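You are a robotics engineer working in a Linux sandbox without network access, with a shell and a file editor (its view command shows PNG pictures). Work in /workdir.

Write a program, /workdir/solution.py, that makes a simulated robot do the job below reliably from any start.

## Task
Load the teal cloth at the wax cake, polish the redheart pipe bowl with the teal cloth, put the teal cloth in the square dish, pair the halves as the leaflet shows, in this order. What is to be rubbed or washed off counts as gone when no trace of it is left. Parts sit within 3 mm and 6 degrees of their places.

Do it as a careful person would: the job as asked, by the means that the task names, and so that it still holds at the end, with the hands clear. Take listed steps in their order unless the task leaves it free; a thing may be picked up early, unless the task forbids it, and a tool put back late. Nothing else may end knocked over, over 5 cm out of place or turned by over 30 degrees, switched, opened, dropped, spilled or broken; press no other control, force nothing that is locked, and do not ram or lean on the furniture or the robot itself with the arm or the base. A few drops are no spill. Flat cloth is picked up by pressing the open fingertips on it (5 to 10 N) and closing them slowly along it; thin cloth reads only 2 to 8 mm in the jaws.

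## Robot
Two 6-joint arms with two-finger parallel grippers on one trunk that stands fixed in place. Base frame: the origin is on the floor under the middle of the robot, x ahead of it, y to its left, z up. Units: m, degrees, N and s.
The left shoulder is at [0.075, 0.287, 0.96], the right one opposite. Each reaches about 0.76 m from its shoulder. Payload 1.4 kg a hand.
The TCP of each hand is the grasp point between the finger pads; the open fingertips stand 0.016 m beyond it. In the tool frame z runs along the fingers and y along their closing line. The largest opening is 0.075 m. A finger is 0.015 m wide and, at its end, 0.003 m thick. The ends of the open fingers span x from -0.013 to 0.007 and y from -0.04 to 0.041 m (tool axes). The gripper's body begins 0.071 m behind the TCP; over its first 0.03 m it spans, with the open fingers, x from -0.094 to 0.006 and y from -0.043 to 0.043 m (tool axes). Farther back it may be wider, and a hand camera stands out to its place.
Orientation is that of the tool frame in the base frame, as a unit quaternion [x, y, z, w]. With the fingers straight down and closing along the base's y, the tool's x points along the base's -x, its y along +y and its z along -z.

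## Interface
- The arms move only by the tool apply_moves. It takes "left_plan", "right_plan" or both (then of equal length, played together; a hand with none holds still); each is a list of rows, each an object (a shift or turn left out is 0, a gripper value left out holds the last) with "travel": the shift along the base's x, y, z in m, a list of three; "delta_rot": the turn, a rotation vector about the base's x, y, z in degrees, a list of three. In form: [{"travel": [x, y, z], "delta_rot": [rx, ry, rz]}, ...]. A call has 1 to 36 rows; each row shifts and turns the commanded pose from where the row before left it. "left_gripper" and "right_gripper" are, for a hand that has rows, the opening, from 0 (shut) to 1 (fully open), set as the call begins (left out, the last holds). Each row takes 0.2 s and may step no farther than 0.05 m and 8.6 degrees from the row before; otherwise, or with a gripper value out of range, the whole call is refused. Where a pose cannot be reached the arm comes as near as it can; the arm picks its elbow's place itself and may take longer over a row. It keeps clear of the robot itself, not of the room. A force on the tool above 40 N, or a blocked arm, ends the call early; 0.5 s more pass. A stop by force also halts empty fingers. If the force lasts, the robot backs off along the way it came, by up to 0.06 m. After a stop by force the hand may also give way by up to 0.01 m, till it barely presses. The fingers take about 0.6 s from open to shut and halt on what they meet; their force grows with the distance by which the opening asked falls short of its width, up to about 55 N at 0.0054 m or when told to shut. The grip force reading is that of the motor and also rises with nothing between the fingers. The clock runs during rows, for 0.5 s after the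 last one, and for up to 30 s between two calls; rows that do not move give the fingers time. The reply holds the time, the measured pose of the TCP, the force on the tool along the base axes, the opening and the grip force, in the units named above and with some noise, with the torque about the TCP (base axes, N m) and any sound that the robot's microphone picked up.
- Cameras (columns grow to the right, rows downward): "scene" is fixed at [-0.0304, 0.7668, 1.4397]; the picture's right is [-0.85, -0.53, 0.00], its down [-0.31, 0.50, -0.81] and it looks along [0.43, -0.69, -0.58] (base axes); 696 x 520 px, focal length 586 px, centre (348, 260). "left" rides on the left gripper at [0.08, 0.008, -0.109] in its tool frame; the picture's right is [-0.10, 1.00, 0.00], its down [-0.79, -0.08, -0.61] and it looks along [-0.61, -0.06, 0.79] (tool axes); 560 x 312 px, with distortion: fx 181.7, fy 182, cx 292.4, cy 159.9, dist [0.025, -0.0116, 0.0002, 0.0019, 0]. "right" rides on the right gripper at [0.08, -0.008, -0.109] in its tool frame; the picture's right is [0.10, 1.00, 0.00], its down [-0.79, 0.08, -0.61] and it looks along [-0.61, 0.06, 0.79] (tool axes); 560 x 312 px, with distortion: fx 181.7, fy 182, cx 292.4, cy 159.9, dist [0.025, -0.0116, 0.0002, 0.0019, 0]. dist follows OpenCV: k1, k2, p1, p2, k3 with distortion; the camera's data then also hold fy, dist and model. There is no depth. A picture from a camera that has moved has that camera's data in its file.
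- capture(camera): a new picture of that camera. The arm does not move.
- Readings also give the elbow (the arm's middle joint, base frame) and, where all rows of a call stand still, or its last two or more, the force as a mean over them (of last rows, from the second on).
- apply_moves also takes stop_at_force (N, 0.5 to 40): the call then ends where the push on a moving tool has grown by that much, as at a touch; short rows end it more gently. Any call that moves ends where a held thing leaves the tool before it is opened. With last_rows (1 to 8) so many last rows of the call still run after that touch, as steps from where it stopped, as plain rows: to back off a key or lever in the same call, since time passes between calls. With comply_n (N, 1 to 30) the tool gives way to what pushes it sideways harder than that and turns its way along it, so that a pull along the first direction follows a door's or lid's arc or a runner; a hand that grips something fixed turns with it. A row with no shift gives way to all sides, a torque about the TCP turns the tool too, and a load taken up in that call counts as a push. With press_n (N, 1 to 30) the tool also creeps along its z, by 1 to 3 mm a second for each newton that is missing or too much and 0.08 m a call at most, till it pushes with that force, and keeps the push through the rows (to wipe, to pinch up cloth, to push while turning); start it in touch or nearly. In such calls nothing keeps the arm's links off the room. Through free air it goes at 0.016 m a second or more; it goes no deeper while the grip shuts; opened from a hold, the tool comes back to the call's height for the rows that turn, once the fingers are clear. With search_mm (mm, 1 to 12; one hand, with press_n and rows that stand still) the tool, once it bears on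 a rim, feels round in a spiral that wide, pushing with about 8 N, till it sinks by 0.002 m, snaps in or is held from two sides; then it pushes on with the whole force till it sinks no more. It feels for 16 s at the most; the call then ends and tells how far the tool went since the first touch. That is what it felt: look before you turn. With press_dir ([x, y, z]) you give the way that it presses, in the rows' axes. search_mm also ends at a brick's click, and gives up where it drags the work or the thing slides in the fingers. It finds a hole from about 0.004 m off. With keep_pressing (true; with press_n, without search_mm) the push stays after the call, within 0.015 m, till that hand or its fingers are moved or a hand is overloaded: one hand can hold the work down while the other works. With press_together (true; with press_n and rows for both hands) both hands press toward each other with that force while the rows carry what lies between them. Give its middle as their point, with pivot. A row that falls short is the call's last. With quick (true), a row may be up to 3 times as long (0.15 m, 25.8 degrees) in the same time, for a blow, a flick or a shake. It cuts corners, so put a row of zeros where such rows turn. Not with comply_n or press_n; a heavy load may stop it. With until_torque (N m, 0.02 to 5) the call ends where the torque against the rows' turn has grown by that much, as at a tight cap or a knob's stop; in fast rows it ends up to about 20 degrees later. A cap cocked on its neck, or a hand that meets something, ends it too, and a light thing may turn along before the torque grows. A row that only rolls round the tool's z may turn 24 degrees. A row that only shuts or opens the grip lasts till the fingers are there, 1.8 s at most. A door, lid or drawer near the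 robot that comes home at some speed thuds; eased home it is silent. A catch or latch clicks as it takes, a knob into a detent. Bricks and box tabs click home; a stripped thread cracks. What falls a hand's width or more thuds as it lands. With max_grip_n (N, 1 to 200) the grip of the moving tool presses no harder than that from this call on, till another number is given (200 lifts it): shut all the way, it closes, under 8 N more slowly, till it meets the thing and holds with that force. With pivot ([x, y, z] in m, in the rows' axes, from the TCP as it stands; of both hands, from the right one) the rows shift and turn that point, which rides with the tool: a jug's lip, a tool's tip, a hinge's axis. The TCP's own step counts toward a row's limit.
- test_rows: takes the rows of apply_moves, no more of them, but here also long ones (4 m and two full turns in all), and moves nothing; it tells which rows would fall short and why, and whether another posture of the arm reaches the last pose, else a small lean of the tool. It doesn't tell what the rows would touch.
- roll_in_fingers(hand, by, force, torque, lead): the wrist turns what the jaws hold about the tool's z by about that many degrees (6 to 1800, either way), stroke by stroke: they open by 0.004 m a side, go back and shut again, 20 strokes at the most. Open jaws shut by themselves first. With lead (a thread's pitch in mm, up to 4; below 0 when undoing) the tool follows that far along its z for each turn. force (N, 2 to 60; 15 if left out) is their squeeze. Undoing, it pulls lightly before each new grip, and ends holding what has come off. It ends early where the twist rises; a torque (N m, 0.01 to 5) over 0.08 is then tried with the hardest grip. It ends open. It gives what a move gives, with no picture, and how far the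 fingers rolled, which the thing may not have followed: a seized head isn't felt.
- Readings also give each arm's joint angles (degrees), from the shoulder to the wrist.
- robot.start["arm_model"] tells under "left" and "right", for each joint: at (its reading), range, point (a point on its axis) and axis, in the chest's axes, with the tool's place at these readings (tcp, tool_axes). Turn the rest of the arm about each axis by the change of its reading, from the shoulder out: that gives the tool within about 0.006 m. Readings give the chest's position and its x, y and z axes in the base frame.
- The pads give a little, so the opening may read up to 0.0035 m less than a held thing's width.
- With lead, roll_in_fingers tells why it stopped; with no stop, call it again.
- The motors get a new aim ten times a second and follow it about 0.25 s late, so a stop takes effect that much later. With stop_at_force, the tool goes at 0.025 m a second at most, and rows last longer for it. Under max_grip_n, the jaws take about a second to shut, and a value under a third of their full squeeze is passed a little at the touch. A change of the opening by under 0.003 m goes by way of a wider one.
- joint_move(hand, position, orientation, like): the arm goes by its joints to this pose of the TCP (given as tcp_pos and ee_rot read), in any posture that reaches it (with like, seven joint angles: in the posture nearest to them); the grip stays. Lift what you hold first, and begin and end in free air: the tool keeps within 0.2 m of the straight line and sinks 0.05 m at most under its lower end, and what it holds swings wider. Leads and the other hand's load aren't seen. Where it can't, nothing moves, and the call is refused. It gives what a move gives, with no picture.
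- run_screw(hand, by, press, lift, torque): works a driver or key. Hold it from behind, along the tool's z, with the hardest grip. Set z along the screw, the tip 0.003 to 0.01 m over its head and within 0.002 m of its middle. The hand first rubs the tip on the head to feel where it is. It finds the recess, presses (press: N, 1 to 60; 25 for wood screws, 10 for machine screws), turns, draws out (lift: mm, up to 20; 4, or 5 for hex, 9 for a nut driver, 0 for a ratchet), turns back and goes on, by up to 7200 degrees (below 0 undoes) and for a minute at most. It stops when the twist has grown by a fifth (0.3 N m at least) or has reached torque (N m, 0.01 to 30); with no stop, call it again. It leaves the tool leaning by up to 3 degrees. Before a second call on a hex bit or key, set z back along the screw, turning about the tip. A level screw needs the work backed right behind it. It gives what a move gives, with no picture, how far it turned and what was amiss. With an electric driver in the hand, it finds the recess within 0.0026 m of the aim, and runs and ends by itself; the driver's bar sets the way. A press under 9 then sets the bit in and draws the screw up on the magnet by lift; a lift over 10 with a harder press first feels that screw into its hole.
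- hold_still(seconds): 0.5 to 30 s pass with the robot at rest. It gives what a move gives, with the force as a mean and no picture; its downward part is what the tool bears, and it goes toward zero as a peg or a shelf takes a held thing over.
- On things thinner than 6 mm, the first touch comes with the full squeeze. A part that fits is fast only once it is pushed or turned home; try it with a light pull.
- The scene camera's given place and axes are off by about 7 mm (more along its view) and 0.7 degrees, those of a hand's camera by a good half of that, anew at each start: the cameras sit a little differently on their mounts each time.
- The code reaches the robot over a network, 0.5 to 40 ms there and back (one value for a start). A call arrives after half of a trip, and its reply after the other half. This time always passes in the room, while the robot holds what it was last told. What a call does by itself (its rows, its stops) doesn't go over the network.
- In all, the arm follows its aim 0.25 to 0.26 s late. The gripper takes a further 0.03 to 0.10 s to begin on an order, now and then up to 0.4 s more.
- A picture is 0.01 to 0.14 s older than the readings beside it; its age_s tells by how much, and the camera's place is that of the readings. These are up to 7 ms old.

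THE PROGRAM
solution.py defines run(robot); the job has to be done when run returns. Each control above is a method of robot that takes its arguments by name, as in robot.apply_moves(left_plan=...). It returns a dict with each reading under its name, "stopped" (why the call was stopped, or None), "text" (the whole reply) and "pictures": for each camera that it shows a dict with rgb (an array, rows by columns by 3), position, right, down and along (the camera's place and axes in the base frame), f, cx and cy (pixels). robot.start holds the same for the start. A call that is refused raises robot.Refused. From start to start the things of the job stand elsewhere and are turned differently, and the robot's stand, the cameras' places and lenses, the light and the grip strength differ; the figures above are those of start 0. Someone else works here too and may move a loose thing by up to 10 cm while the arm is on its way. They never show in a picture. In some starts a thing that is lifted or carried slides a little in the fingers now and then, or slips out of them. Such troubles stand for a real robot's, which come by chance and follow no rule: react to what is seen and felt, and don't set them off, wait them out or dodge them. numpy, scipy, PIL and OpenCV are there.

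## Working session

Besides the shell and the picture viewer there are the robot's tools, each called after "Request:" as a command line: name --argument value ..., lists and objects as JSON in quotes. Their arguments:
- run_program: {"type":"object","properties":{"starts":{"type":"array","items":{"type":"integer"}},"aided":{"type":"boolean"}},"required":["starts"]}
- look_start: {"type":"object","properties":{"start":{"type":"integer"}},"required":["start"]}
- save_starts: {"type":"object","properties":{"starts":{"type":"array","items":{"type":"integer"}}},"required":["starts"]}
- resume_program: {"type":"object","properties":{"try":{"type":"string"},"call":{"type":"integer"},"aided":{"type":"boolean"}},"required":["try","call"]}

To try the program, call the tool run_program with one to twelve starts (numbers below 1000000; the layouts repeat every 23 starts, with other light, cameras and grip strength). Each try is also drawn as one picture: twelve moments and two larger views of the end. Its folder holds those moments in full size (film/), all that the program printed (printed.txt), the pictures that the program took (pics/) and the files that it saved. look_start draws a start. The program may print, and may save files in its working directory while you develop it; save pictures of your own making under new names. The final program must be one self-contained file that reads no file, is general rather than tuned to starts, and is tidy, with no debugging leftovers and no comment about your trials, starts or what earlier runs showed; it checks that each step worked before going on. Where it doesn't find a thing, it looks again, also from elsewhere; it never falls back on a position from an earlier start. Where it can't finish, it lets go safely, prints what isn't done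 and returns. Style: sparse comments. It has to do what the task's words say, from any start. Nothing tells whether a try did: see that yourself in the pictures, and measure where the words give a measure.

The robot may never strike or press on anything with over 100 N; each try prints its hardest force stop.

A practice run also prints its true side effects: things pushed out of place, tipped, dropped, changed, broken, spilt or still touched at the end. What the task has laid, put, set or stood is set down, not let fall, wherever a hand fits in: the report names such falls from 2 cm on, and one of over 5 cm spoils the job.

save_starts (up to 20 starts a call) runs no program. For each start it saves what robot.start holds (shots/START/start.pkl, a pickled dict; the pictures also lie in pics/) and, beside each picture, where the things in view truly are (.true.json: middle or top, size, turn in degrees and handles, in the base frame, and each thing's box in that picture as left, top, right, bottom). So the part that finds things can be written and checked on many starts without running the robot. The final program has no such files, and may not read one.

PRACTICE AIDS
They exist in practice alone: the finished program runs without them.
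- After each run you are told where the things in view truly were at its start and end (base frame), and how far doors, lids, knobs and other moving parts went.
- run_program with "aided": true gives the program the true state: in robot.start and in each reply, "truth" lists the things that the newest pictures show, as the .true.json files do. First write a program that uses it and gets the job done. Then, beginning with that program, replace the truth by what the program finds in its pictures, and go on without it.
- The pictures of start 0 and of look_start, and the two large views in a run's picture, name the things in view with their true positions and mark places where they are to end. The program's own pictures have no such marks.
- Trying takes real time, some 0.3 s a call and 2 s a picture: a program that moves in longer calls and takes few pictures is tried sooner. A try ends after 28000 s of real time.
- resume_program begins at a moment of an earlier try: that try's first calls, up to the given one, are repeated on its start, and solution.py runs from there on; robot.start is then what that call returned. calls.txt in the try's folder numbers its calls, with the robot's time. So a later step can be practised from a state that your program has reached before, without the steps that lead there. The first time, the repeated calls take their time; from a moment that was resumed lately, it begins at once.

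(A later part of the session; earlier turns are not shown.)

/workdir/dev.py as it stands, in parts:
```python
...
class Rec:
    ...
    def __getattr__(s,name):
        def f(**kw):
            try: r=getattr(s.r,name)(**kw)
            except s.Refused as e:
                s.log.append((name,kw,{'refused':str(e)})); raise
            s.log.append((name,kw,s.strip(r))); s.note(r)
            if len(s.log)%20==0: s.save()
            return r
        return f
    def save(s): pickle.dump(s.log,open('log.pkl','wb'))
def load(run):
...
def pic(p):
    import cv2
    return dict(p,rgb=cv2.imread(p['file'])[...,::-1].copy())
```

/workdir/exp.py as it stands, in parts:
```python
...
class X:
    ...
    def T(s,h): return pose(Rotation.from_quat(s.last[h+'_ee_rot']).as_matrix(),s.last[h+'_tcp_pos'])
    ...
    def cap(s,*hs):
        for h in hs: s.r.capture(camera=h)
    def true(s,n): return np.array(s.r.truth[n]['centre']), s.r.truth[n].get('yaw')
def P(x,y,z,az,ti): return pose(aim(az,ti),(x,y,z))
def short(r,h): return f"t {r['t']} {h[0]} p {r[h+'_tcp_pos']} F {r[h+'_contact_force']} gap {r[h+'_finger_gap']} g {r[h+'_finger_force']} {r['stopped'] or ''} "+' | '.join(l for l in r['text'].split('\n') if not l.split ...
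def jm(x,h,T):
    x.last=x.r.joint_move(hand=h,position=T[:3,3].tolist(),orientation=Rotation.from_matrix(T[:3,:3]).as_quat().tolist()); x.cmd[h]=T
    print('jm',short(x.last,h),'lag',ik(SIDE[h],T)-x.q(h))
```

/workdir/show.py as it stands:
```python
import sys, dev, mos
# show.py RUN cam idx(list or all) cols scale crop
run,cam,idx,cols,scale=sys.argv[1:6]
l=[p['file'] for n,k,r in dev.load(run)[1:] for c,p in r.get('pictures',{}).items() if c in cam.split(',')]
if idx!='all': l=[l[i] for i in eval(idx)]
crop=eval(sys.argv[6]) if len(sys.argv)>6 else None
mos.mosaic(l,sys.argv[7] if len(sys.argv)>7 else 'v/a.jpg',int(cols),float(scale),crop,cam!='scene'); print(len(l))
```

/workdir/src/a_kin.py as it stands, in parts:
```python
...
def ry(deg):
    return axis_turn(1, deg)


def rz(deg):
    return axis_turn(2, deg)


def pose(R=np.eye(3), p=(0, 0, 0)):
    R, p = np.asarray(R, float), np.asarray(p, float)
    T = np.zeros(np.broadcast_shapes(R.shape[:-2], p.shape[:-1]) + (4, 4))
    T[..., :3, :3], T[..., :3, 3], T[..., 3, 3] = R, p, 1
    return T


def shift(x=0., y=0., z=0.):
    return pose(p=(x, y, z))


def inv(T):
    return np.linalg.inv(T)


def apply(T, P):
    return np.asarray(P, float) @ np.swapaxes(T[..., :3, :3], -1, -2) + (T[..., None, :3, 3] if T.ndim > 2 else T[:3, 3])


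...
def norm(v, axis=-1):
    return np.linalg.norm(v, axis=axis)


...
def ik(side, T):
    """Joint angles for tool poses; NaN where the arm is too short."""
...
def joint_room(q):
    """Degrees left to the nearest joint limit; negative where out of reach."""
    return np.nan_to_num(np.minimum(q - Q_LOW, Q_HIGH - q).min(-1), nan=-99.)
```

View /workdir/v/a.jpg

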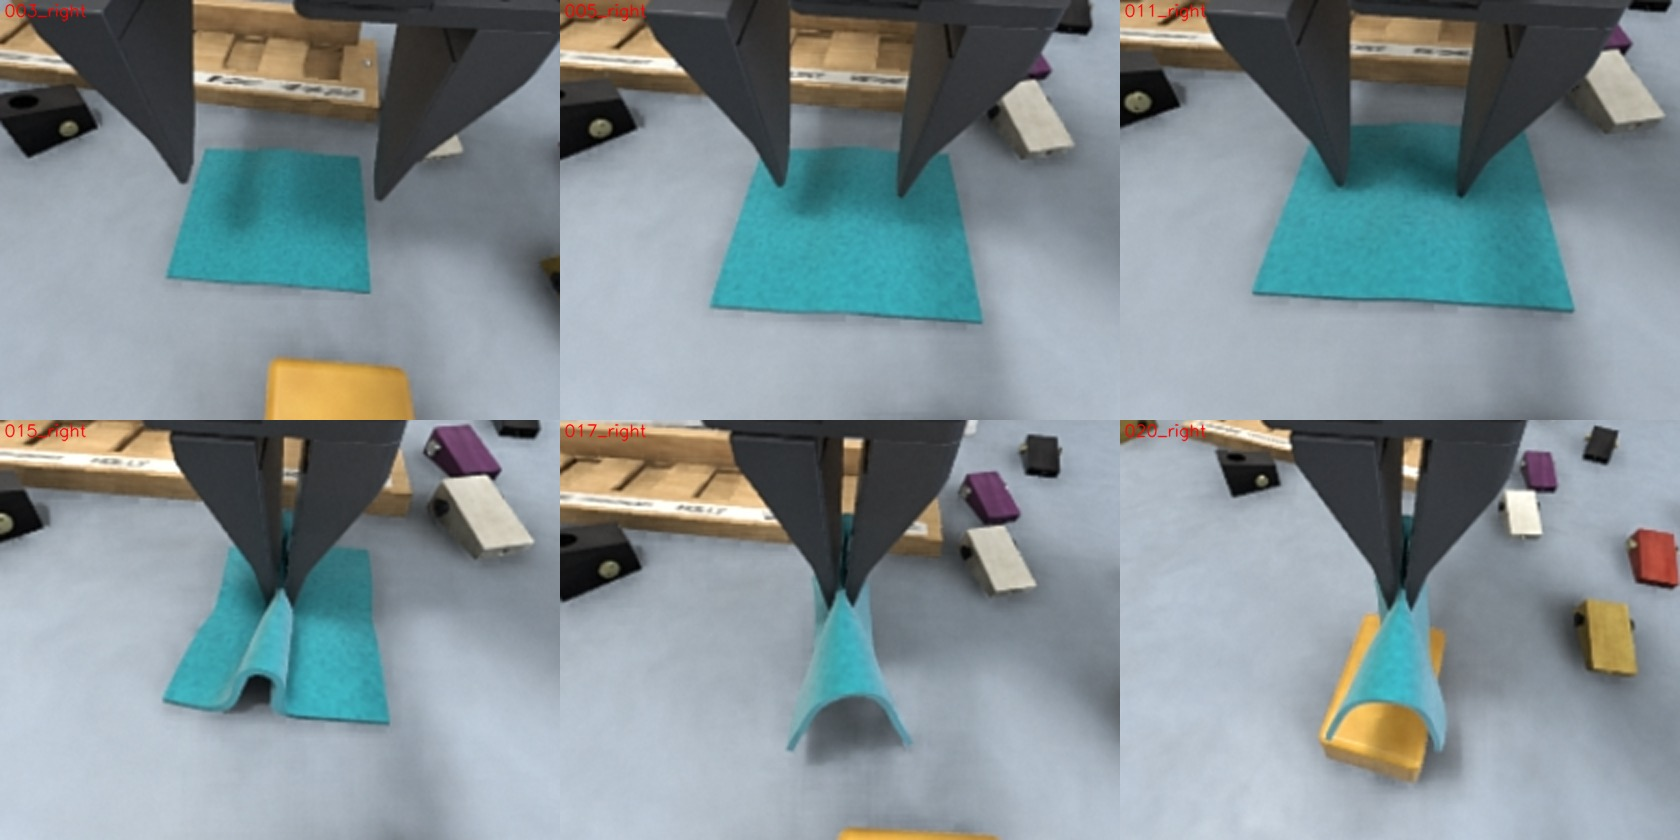

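View /workdir/v/b.jpg

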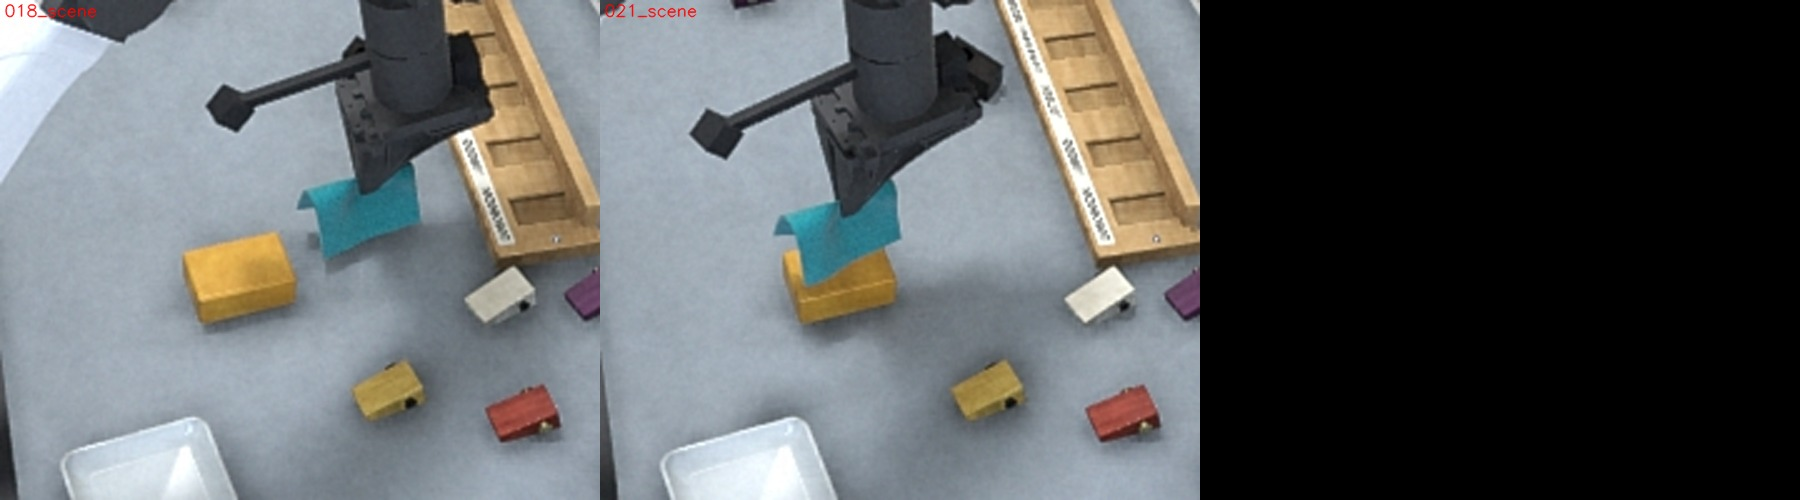

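```bash
cd /workdir; tail -3 runs/005_start9/calls.txt; python3 - <<'E'
import re
s=open('dev.py').read()
s=s.replace("            if len(s.log)%20==0: s.save()\n","            s.save()\n")
open('dev.py','w').write(s)
E
cat > solution.py <<'E'
import sys; sys.path[:0]=['/workdir']
from exp import *
def run(robot):
    x=X(robot); h='right'
    def go(T,**k):
        assert joint_room(ik(-1,T))>0,ik(-1,T)
        r=x.go(right=T,**k); print(short(r,h),'cmd',T[:3,3])
    x.cap(h,'scene')
    w,wy=x.true('wax cake'); b,by=x.true('redheart pipe bowl')
    jm(x,h,P(w[0],w[1],.85,5,5))
    go(P(w[0],w[1],.775,5,5),step=.015); x.cap(h,'scene')
    for i in range(3):
        for s in (1,-1): go(P(w[0]+s*.035,w[1],.775,5,5),step=.015)
    go(P(w[0],w[1],.775,5,5))
    go(P(w[0],w[1],.86,5,5)); x.cap(h,'scene')
    az=by
    go(P(b[0],b[1],.87,az,15)); x.cap(h,'scene')
    for k in range(3):
        go(P(b[0],b[1],.775,az,15),step=.015); x.cap(h,'scene')
        for i in range(3):
            for s in (1,-1): go(shift(*(rz(az)@[s*.03,0,-s*.006]))@P(b[0],b[1],.775,az,15),step=.012)
        go(P(b[0],b[1],.775,az,15)); go(P(b[0],b[1],.88,az,15)); x.cap(h,'scene'); b,by=x.true('redheart pipe bowl'); print(b,by,x.r.truth['redheart pipe bowl'])
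E
```

```text
31 27.0 s apply_moves
32 27.0 s capture
33 27.1 s capture
```

Request:
resume_program --try "005_start9" --call 31 --aided true

```text
start 9: the program ran to its end; ended at 85 s after 58 calls; force stops 0; side effects: wj redheart bowl on the floor; wj scrap is still touched; picture: runs/006_start9/film.png
truly, at the start (base frame, m): teal cloth middle [0.455, -0.098, 0.742], its own corners [[0.408, -0.051, 0.742], [0.417, -0.15, 0.742], [0.501, -0.144, 0.742], [0.492, -0.045, 0.742]], 100% lying open; wax cake middle [0.342, -0.136, 0.755], turned -85.0 degrees; redheart pipe bowl middle [0.576, -0.353, 0.757], turned 48.0 degrees; square dish top [0.251, -0.319, 0.744], turned 98.0 degrees; boxwood pipe bowl middle [0.525, 0.236, 0.757], turned -11.0 degrees; boxwood pipe stem middle [0.427, -0.253, 0.745], turned 11.0 degrees; purpleheart pipe bowl middle [0.334, 0.202, 0.757], turned -172.0 degrees; purpleheart pipe stem middle [0.604, -0.197, 0.745], turned 18.0 degrees; holly pipe bowl middle [0.701, 0.33, 0.757], turned -48.0 degrees; holly pipe stem middle [0.53, -0.188, 0.745], turned 19.0 degrees; ebony pipe bowl middle [0.493, 0.058, 0.757], turned -43.0 degrees; ebony pipe stem middle [0.681, -0.255, 0.745], turned -7.0 degrees; redheart pipe stem middle [0.515, -0.291, 0.745], turned 6.0 degrees; small drill bush middle [0.425, 0.431, 0.758], turned -90.0 degrees; small drill bush middle [0.425, 0.389, 0.758], turned -90.0 degrees; small drill bush middle [0.465, 0.431, 0.758], turned -90.0 degrees
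truly, at the end (base frame, m): teal cloth middle [0.497, -0.463, 0.839], its own corners [[0.45, -0.472, 0.822], [0.483, -0.497, 0.805], [0.54, -0.437, 0.821], [0.515, -0.424, 0.83]], 34% lying open; wax cake middle [0.342, -0.136, 0.755], turned -85.0 degrees; redheart pipe bowl middle [-0.014, -0.782, 0.017], turned -69.0 degrees; square dish top [0.251, -0.319, 0.744], turned 98.0 degrees; boxwood pipe bowl middle [0.525, 0.236, 0.757], turned -11.0 degrees; boxwood pipe stem middle [0.427, -0.253, 0.745], turned 11.0 degrees; purpleheart pipe bowl middle [0.334, 0.202, 0.757], turned -172.0 degrees; purpleheart pipe stem middle [0.604, -0.197, 0.745], turned 18.0 degrees; holly pipe bowl middle [0.701, 0.33, 0.757], turned -48.0 degrees; holly pipe stem middle [0.53, -0.188, 0.745], turned 19.0 degrees; ebony pipe bowl middle [0.493, 0.058, 0.757], turned -43.0 degrees; ebony pipe stem middle [0.681, -0.255, 0.745], turned -7.0 degrees; redheart pipe stem middle [0.515, -0.291, 0.745], turned 6.0 degrees; small drill bush middle [0.425, 0.389, 0.758], turned -90.0 degrees; small drill bush middle [0.425, 0.431, 0.758], turned -90.0 degrees; small drill bush middle [0.465, 0.389, 0.758], turned -90.0 degrees
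 2.6, 1.4] gap 0.0032 g 56.9   cmd [ 0.58 -0.35  0.78]
t 56.6 r p [0.5952, -0.3554, 0.9053] F [-7.6, 1.1, 2.1] gap 0.0032 g 56.9   cmd [ 0.58 -0.35  0.88]
[ 0.53 -0.41  0.76] 49.0 {'name': 'redheart pipe bowl', 'centre': [0.525, -0.408, 0.757], 'size': [0.045, 0.034, 0.035], 'yaw': 49.0, 'tilt': 0, 'foot_top_z': [0.74, 0.775]}
t 59.0 r p [0.5276, -0.3947, 0.7834] F [11.1, 0.2, 6.2] gap 0.0032 g 56.9   cmd [ 0.53 -0.41  0.78]
t 60.2 r p [0.5425, -0.3834, 0.7775] F [-11.3, 1.4, 1.7] gap 0.0032 g 56.9   cmd [ 0.55 -0.39  0.77]
t 62.0 r p [0.5, -0.4246, 0.7665] F [11.3, -3.2, -2.7] gap 0.0032 g 57.3   cmd [ 0.5  -0.43  0.78]
t 63.7 r p [0.5488, -0.3847, 0.7773] F [-13.0, 2.5, 0.2] gap 0.0032 g 56.9   cmd [ 0.55 -0.39  0.77]
t 65.4 r p [0.5002, -0.4257, 0.7675] F [11.2, -3.2, -3.3] gap 0.0032 g 56.8   cmd [ 0.5  -0.43  0.78]
t 67.2 r p [0.547, -0.3852, 0.7762] F [-14.2, 1.9, 0.3] gap 0.0032 g 57.0   cmd [ 0.55 -0.39  0.77]
t 68.9 r p [0.5001, -0.4252, 0.7671] F [11.2, -3.3, -3.0] gap 0.0032 g 57.4   cmd [ 0.5  -0.43  0.78]
t 69.7 r p [0.5264, -0.407, 0.7806] F [-8.1, 1.2, 1.9] gap 0.0032 g 56.9   cmd [ 0.53 -0.41  0.78]
t 70.8 r p [0.5298, -0.4071, 0.8632] F [0.9, 0.0, -2.0] gap 0.0032 g 57.1   cmd [ 0.53 -0.41  0.88]
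[ 0.49 -0.46  0.76] 82.0 {'name': 'redheart pipe bowl', 'centre': [0.494, -0.464, 0.757], 'size': [0.045, 0.034, 0.035], 'yaw': 82.0, 'tilt': 0, 'foot_top_z': [0.74, 0.775]}
t 73.2 r p [0.4962, -0.4637, 0.7896] F [1.4, 0.7, 4.3] gap 0.0032 g 56.7   cmd [ 0.49 -0.46  0.78]
t 74.4 r p [0.5121, -0.4424, 0.7814] F [-9.9, 3.1, 3.0] gap 0.0032 g 56.9   cmd [ 0.51 -0.44  0.77]
t 76.2 r p [0.4876, -0.4852, 0.7846] F [10.2, -4.1, 2.2] gap 0.0032 g 57.0   cmd [ 0.47 -0.49  0.78]
t 77.9 r p [0.5161, -0.4407, 0.7753] F [-11.9, 3.3, 1.8] gap 0.0034 g 57.2  heard: thud cmd [ 0.51 -0.44  0.77]
t 79.7 r p [0.4755, -0.4828, 0.7675] F [11.3, -4.5, -3.3] gap 0.0034 g 57.3   cmd [ 0.47 -0.49  0.78]
t 81.4 r p [0.5157, -0.4412, 0.7753] F [-12.1, 3.4, 1.5] gap 0.0032 g 56.4   cmd [ 0.51 -0.44  0.77]
t 83.1 r p [0.4763, -0.4835, 0.7676] F [10.3, -5.3, -3.3] gap 0.0032 g 57.1   cmd [ 0.47 -0.49  0.78]
t 83.9 r p [0.4896, -0.4621, 0.7697] F [-5.6, 2.9, -0.3] gap 0.0032 g 57.0   cmd [ 0.49 -0.46  0.78]
t 85.0 r p [0.5001, -0.464, 0.864] F [0.5, -0.1, -2.3] gap 0.0032 g 56.4   cmd [ 0.49 -0.46  0.88]
[-0.01 -0.78  0.02] -69.0 {'name': 'redheart pipe bowl', 'centre': [-0.014, -0.782, 0.017], 'size': [0.045, 0.034, 0.035], 'yaw': -69.0, 'tilt': 0, 'foot_top_z': [0.0, 0.035]}
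```

```bash
cd /workdir; cut -c1-130 runs/006_start9/printed.txt | head -24; python3 show.py 006 right all 4 1.8 "(160,10,420,210)"; python3 show.py 006 scene "range(3,9)" 3 3 "(400,300,580,480)" v/b.jpg
```

```text
jm t 27.9 r p [0.3395, -0.134, 0.8407] F [1.4, 1.5, -3.1] gap 0.0034 g 56.7   lag [-0.38 -1.41 -0.45  1.03 -1.13 -2.83]
t 29.4 r p [0.3407, -0.1323, 0.7881] F [-0.5, 0.7, 8.3] gap 0.0034 g 57.0   cmd [ 0.34 -0.14  0.78]
t 30.6 r p [0.3724, -0.1306, 0.7881] F [-8.5, -2.1, 7.1] gap 0.0034 g 57.7   cmd [ 0.38 -0.14  0.78]
t 32.2 r p [0.3333, -0.1247, 0.7887] F [6.2, 1.7, 9.1] gap 0.0034 g 57.2   cmd [ 0.31 -0.14  0.78]
t 33.7 r p [0.375, -0.1291, 0.788] F [-9.2, -2.5, 6.4] gap 0.0034 g 56.7   cmd [ 0.38 -0.14  0.78]
t 35.2 r p [0.3322, -0.1246, 0.7886] F [7.1, 1.4, 9.2] gap 0.0034 g 57.0   cmd [ 0.31 -0.14  0.78]
t 36.8 r p [0.3758, -0.1305, 0.7879] F [-8.3, -2.1, 6.2] gap 0.0034 g 57.2   cmd [ 0.38 -0.14  0.78]
t 38.3 r p [0.3334, -0.1252, 0.7885] F [8.0, 2.0, 8.4] gap 0.0034 g 57.0   cmd [ 0.31 -0.14  0.78]
t 39.0 r p [0.3411, -0.1276, 0.7881] F [-7.4, -1.1, 8.4] gap 0.0034 g 57.3   cmd [ 0.34 -0.14  0.78]
t 40.2 r p [0.3442, -0.1288, 0.8502] F [0.3, 0.4, -3.9] gap 0.0034 g 56.5   cmd [ 0.34 -0.14  0.86]
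t 42.8 r p [0.5864, -0.358, 0.8802] F [-12.8, 1.6, -2.9] gap 0.0032 g 57.2   cmd [ 0.58 -0.35  0.87]
t 44.8 r p [0.5772, -0.3569, 0.7926] F [0.5, -0.3, 2.7] gap 0.0032 g 57.3   cmd [ 0.58 -0.35  0.78]
t 46.0 r p [0.6033, -0.3373, 0.7816] F [-16.7, 1.5, 0.5] gap 0.0032 g 56.7   cmd [ 0.6  -0.33  0.77]
t 47.8 r p [0.5654, -0.3708, 0.7856] F [13.1, -1.1, 3.0] gap 0.0032 g 56.9   cmd [ 0.56 -0.38  0.78]
t 49.5 r p [0.6045, -0.3318, 0.7804] F [-15.9, 0.5, 0.9] gap 0.0032 g 56.9   cmd [ 0.6  -0.33  0.77]
t 51.2 r p [0.5494, -0.371, 0.7672] F [15.4, -1.3, -2.4] gap 0.0032 g 57.1   cmd [ 0.56 -0.38  0.78]
t 53.0 r p [0.6031, -0.3326, 0.7807] F [-15.8, 1.3, 1.4] gap 0.0032 g 57.2   cmd [ 0.6  -0.33  0.77]
t 54.7 r p [0.5489, -0.3715, 0.7656] F [14.0, -1.4, -2.5] gap 0.0032 g 57.6   cmd [ 0.56 -0.38  0.78]
t 55.4 r p [0.5868, -0.3566, 0.7928] F [-13.4, 2.6, 1.4] gap 0.0032 g 56.9   cmd [ 0.58 -0.35  0.78]
t 56.6 r p [0.5952, -0.3554, 0.9053] F [-7.6, 1.1, 2.1] gap 0.0032 g 56.9   cmd [ 0.58 -0.35  0.88]
[ 0.53 -0.41  0.76] 49.0 {'name': 'redheart pipe bowl', 'centre': [0.525, -0.408, 0.757], 'size': [0.045, 0.034, 0.035], 'yaw': 49
t 59.0 r p [0.5276, -0.3947, 0.7834] F [11.1, 0.2, 6.2] gap 0.0032 g 56.9   cmd [ 0.53 -0.41  0.78]
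t 60.2 r p [0.5425, -0.3834, 0.7775] F [-11.3, 1.4, 1.7] gap 0.0032 g 56.9   cmd [ 0.55 -0.39  0.77]
t 62.0 r p [0.5, -0.4246, 0.7665] F [11.3, -3.2, -2.7] gap 0.0032 g 57.3   cmd [ 0.5  -0.43  0.78]
10
6
```

View /workdir/v/a.jpg

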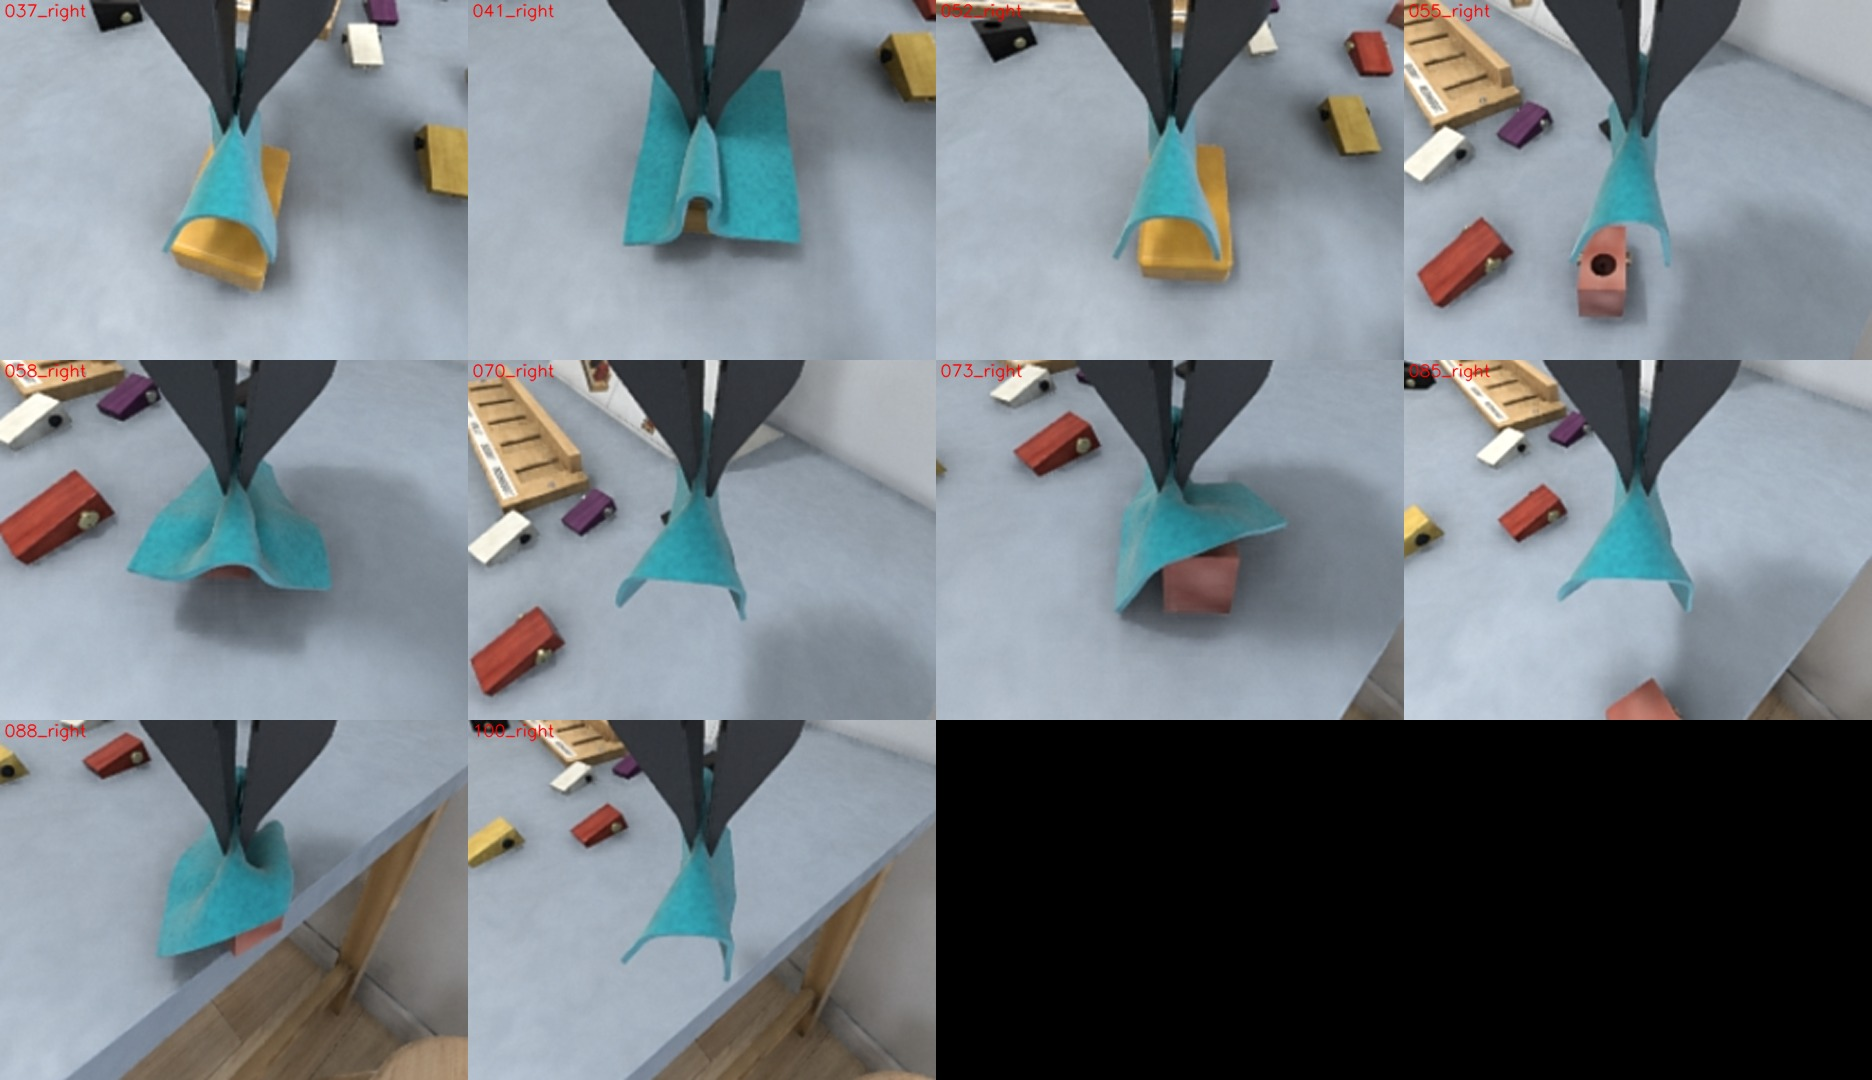

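View /workdir/v/b.jpg

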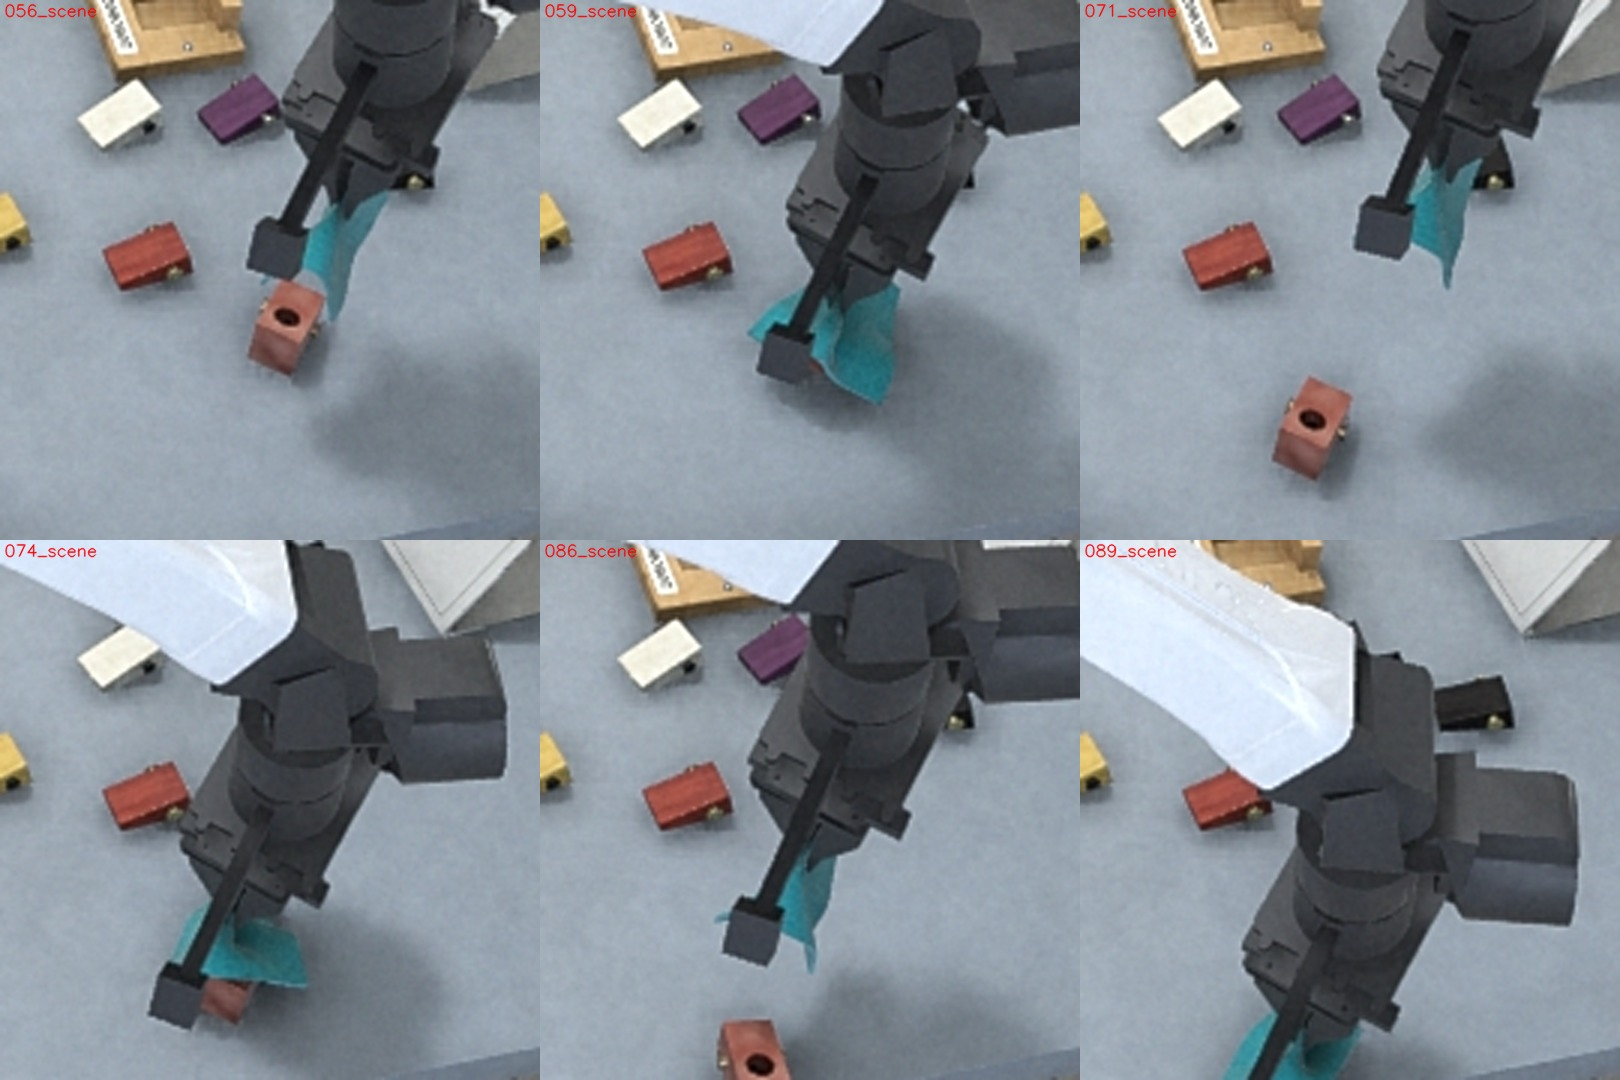

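```bash
cd /workdir
python3 - <<'E'
import dev, cv2, numpy as np
l=[p['file'] for n,k,r in dev.load('004_start0')[1:] for c,p in r.get('pictures',{}).items() if c=='left']
ims=[]
for f,(x0,x1) in ((l[0],(170,480)),(l[-1],(170,480))):
    im=cv2.imread(f).astype(float); im=(np.clip(im/130,0,1)**.8*255).astype(np.uint8)
    y0=120
    im=cv2.resize(im[y0:312,x0:x1],None,fx=4,fy=4,interpolation=cv2.INTER_CUBIC)
    for x in range(x0,x1,10): cv2.line(im,((x-x0)*4+2,0),((x-x0)*4+2,8),(0,0,255)); x%20==0 and cv2.putText(im,str(x),((x-x0)*4-10,22),0,.4,(0,0,255))
    for y in range(y0,312,10): cv2.line(im,(0,(y-y0)*4+2),(8,(y-y0)*4+2),(0,0,255)); cv2.putText(im,str(y),(10,(y-y0)*4+6),0,.4,(0,0,255))
    ims.append(im)
cv2.imwrite('v/a.jpg',np.vstack(ims))
E
```

```text
(no output)
```

View /workdir/v/a.jpg

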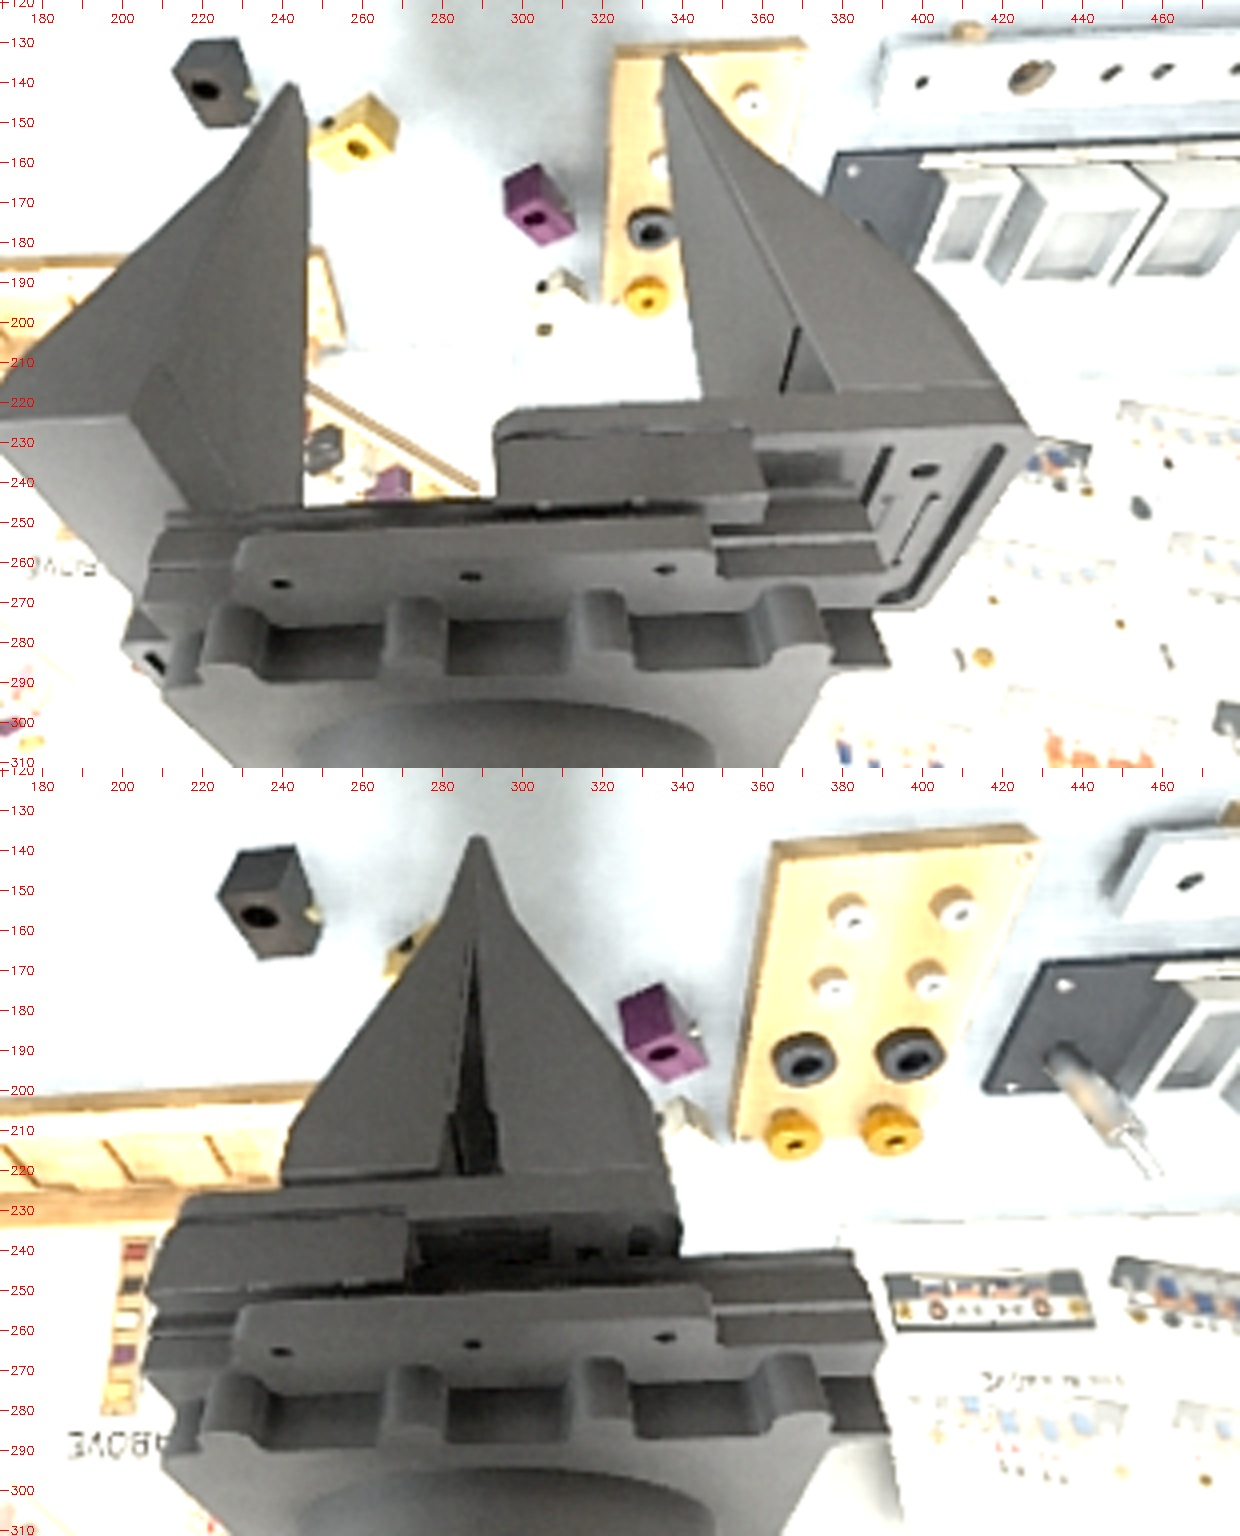

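```bash
cd /workdir; cat > src/b_shapes.py <<'E'
from a_kin import *
from scipy.spatial import ConvexHull


class Solid:
    """A convex body with its face planes and its edges."""

    def __init__(self, points):
        points = np.asarray(points, float)
        hull = ConvexHull(points)
        self.points = points[hull.vertices]
        self.planes = hull.equations[np.unique(hull.equations.round(5) + 0., axis=0, return_index=True)[1]]
        on = np.abs(self.points @ self.planes[:, :3].T + self.planes[:, 3]) < 1e-6
        self.edges = []
        for i in range(len(on)):
            for j in range(i):
                faces = np.flatnonzero(on[i] & on[j])
                if len(faces) == 2:
                    self.edges.append([self.points[i], self.points[j], *self.planes[faces, :3]])

    def distance(self, P):
        return (P @ self.planes[:, :3].T + self.planes[:, 3]).max(-1)

    def hides(self, eye, P, grow=0.):
        """Whether the body lies between the eye and the points."""
        a = self.planes[:, :3] @ eye + self.planes[:, 3] - grow
        b = P @ self.planes[:, :3].T + self.planes[:, 3] - grow
        with np.errstate(divide='ignore', invalid='ignore'):
            t = a / (a - b)
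        enter = np.where(a > 0, np.where(b > 0, 2, t), 0).max(-1)
        leave = np.where((a <= 0) & (b > 0), t, 1).min(-1)
        return enter < leave


def box(x, y, z):
    return Solid([(a, b, c) for a in x for b in y for c in z])


def outline(points, normal):
    return [[a, b, normal, normal] for a, b in zip(points, np.roll(points, -1, 0))]


def rectangle(x, y, z):
    return np.array([(x[0], y[0], z), (x[1], y[0], z), (x[1], y[1], z), (x[0], y[1], z)])


class Shape:
    """Solids, the edges to look for, and lumps that only hide things."""

    def __init__(self, solids, marks=(), lumps=()):
        self.solids, self.lumps = list(solids), list(lumps)
        self.points = np.vstack([s.points for s in solids])
        self.edges = np.array([e for s in solids for e in s.edges] + list(marks))
        self.is_mark = np.arange(len(self.edges)) >= len(self.edges) - len(marks)
        self.middle = (self.points.min(0) + self.points.max(0)) / 2


UP = np.array([0., 0., 1.])
SLOPE = 15.


def make_parts(L=0.045, W=0.026, high=0.035, total=0.045, hole_x=-0.008, hole_r=0.008):
    fall = np.tan(np.radians(SLOPE))
    seat = pose(ry(SLOPE), (0, 0, high - fall * L / 2))
    cut = [(-L / 2, high), (L / 2, high - fall * L)]
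    sides = (-W / 2, W / 2)
    a = np.radians(np.arange(0, 360, 30))
    hole = np.column_stack([hole_x + hole_r * np.cos(a), hole_r * np.sin(a), 0 * a])
    hole[:, 2] = seat[2, 3] - fall * hole[:, 0]
    bowl = Shape([Solid([(x, y, z) for x, z in cut + [(-L / 2, 0), (L / 2, 0)] for y in sides])],
                 outline(hole, seat[:3, 2]), [box((0.004, 0.017), (-0.018, 0.018), (0.004, 0.017))])
    wedge = [(x, y, z) for x, z in cut + [(-L / 2, total), (L / 2, total)] for y in sides]
    stud = box((0.007, 0.020), (-0.018, 0.018), (0.029, 0.042))
    stem = Shape([Solid(apply(inv(seat), wedge))], (), [Solid(apply(inv(seat), stud.points))])
    return bowl, stem, seat


BOWL, STEM, SEAT = make_parts()
WAX = Shape([box((-0.025, 0.025), (-0.0375, 0.0375), (0, 0.03))])
E
cat > src/c_view.py <<'E'
from b_shapes import *


class View:
    """One picture with its camera model. T is the camera's pose in the base frame."""

    def __init__(self, picture):
        self.rgb = np.ascontiguousarray(picture['rgb'], np.float32)
        u, _, vt = np.linalg.svd(np.column_stack([picture['right'], picture['down'], picture['along']]))
        self.T = pose(u @ vt, picture['position'])
        self.f = np.array([picture['f'], picture.get('fy', picture['f'])])
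        self.c = np.array([picture['cx'], picture['cy']]) - 0.5
        self.dist = np.asarray(picture.get('dist', np.zeros(5)), float)
        self.size = np.array(self.rgb.shape[1::-1])
        self.hidden = np.zeros(self.rgb.shape[:2], bool)
        self.tone = np.sqrt(self.rgb + 10) * 20

    def pixels(self, P):
        """Pixels of points given in the camera's frame."""
        k1, k2, p1, p2, _ = self.dist
        depth = np.maximum(P[..., 2], 1e-3)
        x, y = np.clip(P[..., 0] / depth, -2.2, 2.2), np.clip(P[..., 1] / depth, -2.2, 2.2)
        r2 = np.minimum(x * x + y * y, 3.6)
        k = 1 + k1 * r2 + k2 * r2 * r2
        return np.stack([x * k + 2 * p1 * x * y + p2 * (r2 + 2 * x * x),
                         y * k + p1 * (r2 + 2 * y * y) + 2 * p2 * x * y], -1) * self.f + self.c

    def project(self, P):
        return self.pixels(apply(inv(self.T), P))

    def rays(self, uv):
        uv = np.asarray(uv, float)
        P = np.concatenate([(uv - self.c) / self.f, np.ones(uv.shape[:-1] + (1,))], -1)
        for _ in range(5):
            P[..., :2] += (uv - self.pixels(P)) / self.f
        return P

    def on_level(self, uv, z):
        d = self.rays(uv) @ self.T[:3, :3].T
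        return self.T[:3, 3] + d * (z - self.T[2, 3]) / np.minimum(d[..., 2:], -1e-3)

    def shows(self, uv, border=3):
        inside = ((uv > border) & (uv < self.size - 1 - border)).all(-1)
        u, v = np.moveaxis(np.clip(np.rint(uv), 0, self.size - 1).astype(int), -1, 0)
        return inside & ~self.hidden[v, u]

    def sample(self, image, uv):
        flat = uv.reshape(len(uv), -1, 2).astype(np.float32)
        out = cv2.remap(image, flat, None, cv2.INTER_CUBIC, borderMode=cv2.BORDER_REPLICATE)
        return out.reshape(uv.shape[:-1] + image.shape[2:])


def edge_points(view, shape, T, blockers=(), spacing=2.):
    """Visible points along a shape's edges, with their pixels and normals. Poses are in the camera's frame."""
    eye = inv(T)[:3, 3]
    A, B, n1, n2 = np.moveaxis(shape.edges, 1, 0)
    front1, front2 = ((eye - A) * n1).sum(1) > 0, ((eye - A) * n2).sum(1) > 0
    length = norm(view.pixels(apply(T, A)) - view.pixels(apply(T, B)))
    trim = np.where(shape.is_mark & (length < 9), 0, 1.5)
    count = np.where(front1 | front2, np.clip(np.rint((length - 2 * trim) / spacing), 1, 90), 0).astype(int)
    edge = np.repeat(np.arange(len(A)), count)
    s = (np.arange(len(edge)) - np.repeat(np.cumsum(count) - count, count) + 0.5) / count[edge]
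    s = 0.5 + (s - 0.5) * np.maximum(1 - 2 * trim / np.maximum(length, 1e-3), 0)[edge]
    X = A[edge] + s[:, None] * (B - A)[edge]
    P = apply(T, X)
    uv = view.pixels(P)
    along = view.pixels(apply(T, X + 1e-3 * (B - A)[edge])) - uv
    along /= norm(along)[:, None] + 1e-12
    keep = view.shows(uv) & (P[:, 2] > 0.02)
    for solid in shape.lumps:
        keep &= ~solid.hides(eye, X)
    if len(shape.solids) > 1:
        for solid in shape.solids:
            keep &= ~solid.hides(eye, X, -2e-4)
    for solid, Tb, grow in blockers:
        back = inv(Tb)
        keep &= ~solid.hides(back[:3, 3], apply(back, P), grow)
    rim = (front1 != front2)[edge]
    near = (norm(uv[:, None] - uv) < 2.6) & (edge[:, None] != edge) & (np.abs(along @ along.T) > 0.93) & keep
    keep &= rim | ~near.any(1) | (trim == 0)[edge]
    return X[keep], uv[keep], np.column_stack([-along[:, 1], along[:, 0]])[keep], edge[keep]


def find_steps(view, uv, normal, edge, reach):
    """Offset along each normal to the colour step nearby, and that step's strength."""
    t = np.arange(-reach - 3, reach + 3.01, 0.5)
    along = np.column_stack([normal[:, 1], -normal[:, 0]])
    grid = uv[:, None, None] + t[:, None, None] * normal[:, None, None] + np.array([-0.6, 0.6])[:, None] * along[:, None, None]
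    profile = view.sample(view.tone, grid).mean(2)
    slope = ndimage.gaussian_filter1d(profile, 1.3, axis=1, order=1, mode='nearest') * 2
    index = np.arange(len(uv))
    mates = (edge[:, None] == edge) * np.exp(-0.5 * ((index[:, None] - index) / 1.2) ** 2)
    slope = np.einsum('ij,jkc->ikc', mates / mates.sum(1, keepdims=True), slope)
    g = norm(slope)
    peak = np.zeros(g.shape, bool)
    peak[:, 1:-1] = (g[:, 1:-1] >= g[:, :-2]) & (g[:, 1:-1] > g[:, 2:])
    score = np.where(peak & (np.abs(t) <= reach), g / (g + 12) * np.exp(-0.5 * (t / reach) ** 2), 0)
    k = np.clip(score.argmax(1), 1, len(t) - 2)
    a, b, c = g[index, k - 1], g[index, k], g[index, k + 1]
    offset = t[k] + 0.25 * np.clip((c - a) / np.maximum(2 * b - a - c, 1e-6), -1, 1)
    return offset, np.where(score.max(1) > 0, b, 0)
E
cat > t5.py <<'E'
from exp import *
from c_view import *
log=dev.load('004_start0')
ps=[p for n,k,r in log[1:] for c,p in r.get('pictures',{}).items() if c=='left']
v=View(dev.pic(ps[0]))
CAM=pose(np.column_stack([[-.097,.9953,0],[-.787,-.077,-.612],[-.609,-.0595,.791]]),[.08,.008,-.109])
def tri(o,c,s):
    d1=CAM[:3,:3]@v.rays(o); d2=CAM[:3,:3]@v.rays(c)
    t=np.linalg.lstsq(np.column_stack([d1,-d2]),[0,s*.0375,0],rcond=None)[0]
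    return (CAM[:3,3]+t[1]*d2)*1000
for n,o,c,s in [('tip-',(242.3,140.3),(288,136.7),-1),('tip+',(336.6,133),(289.8,136.4),1),('outbase-',(167,224),(240,222),-1),('outbase+',(423,215.5),(334.5,218.5),1),('inbase+',(378,217),(294.5,220),1),('inbase-',(201.5,223),(279,220.5),-1),('kink+',(360,158),(299,158.5),1),('kink-',(225,162),(280,159),-1),('k2+',(408,197),(328.5,200),1),('brk',(293,226),(213,229),1),('brk2',(428,225),(339,229),1)]:
    print(n,tri(o,c,s))
E
python3 t5.py
```

```text
tip- [ 5.65 -2.42 17.75]
tip+ [ 4.97 -1.05 19.13]
outbase- [  3.92 -25.03 -57.04]
outbase+ [  7.55  20.07 -60.49]
inbase+ [  6.3    1.99 -59.3 ]
inbase- [  6.36  -5.27 -59.14]
kink+ [ 10.36   5.69 -18.19]
kink- [  7.34  -7.06 -13.19]
k2+ [  7.44  19.12 -49.86]
brk [  6.15 -36.26 -61.41]
brk2 [  4.19  21.59 -63.64]
```

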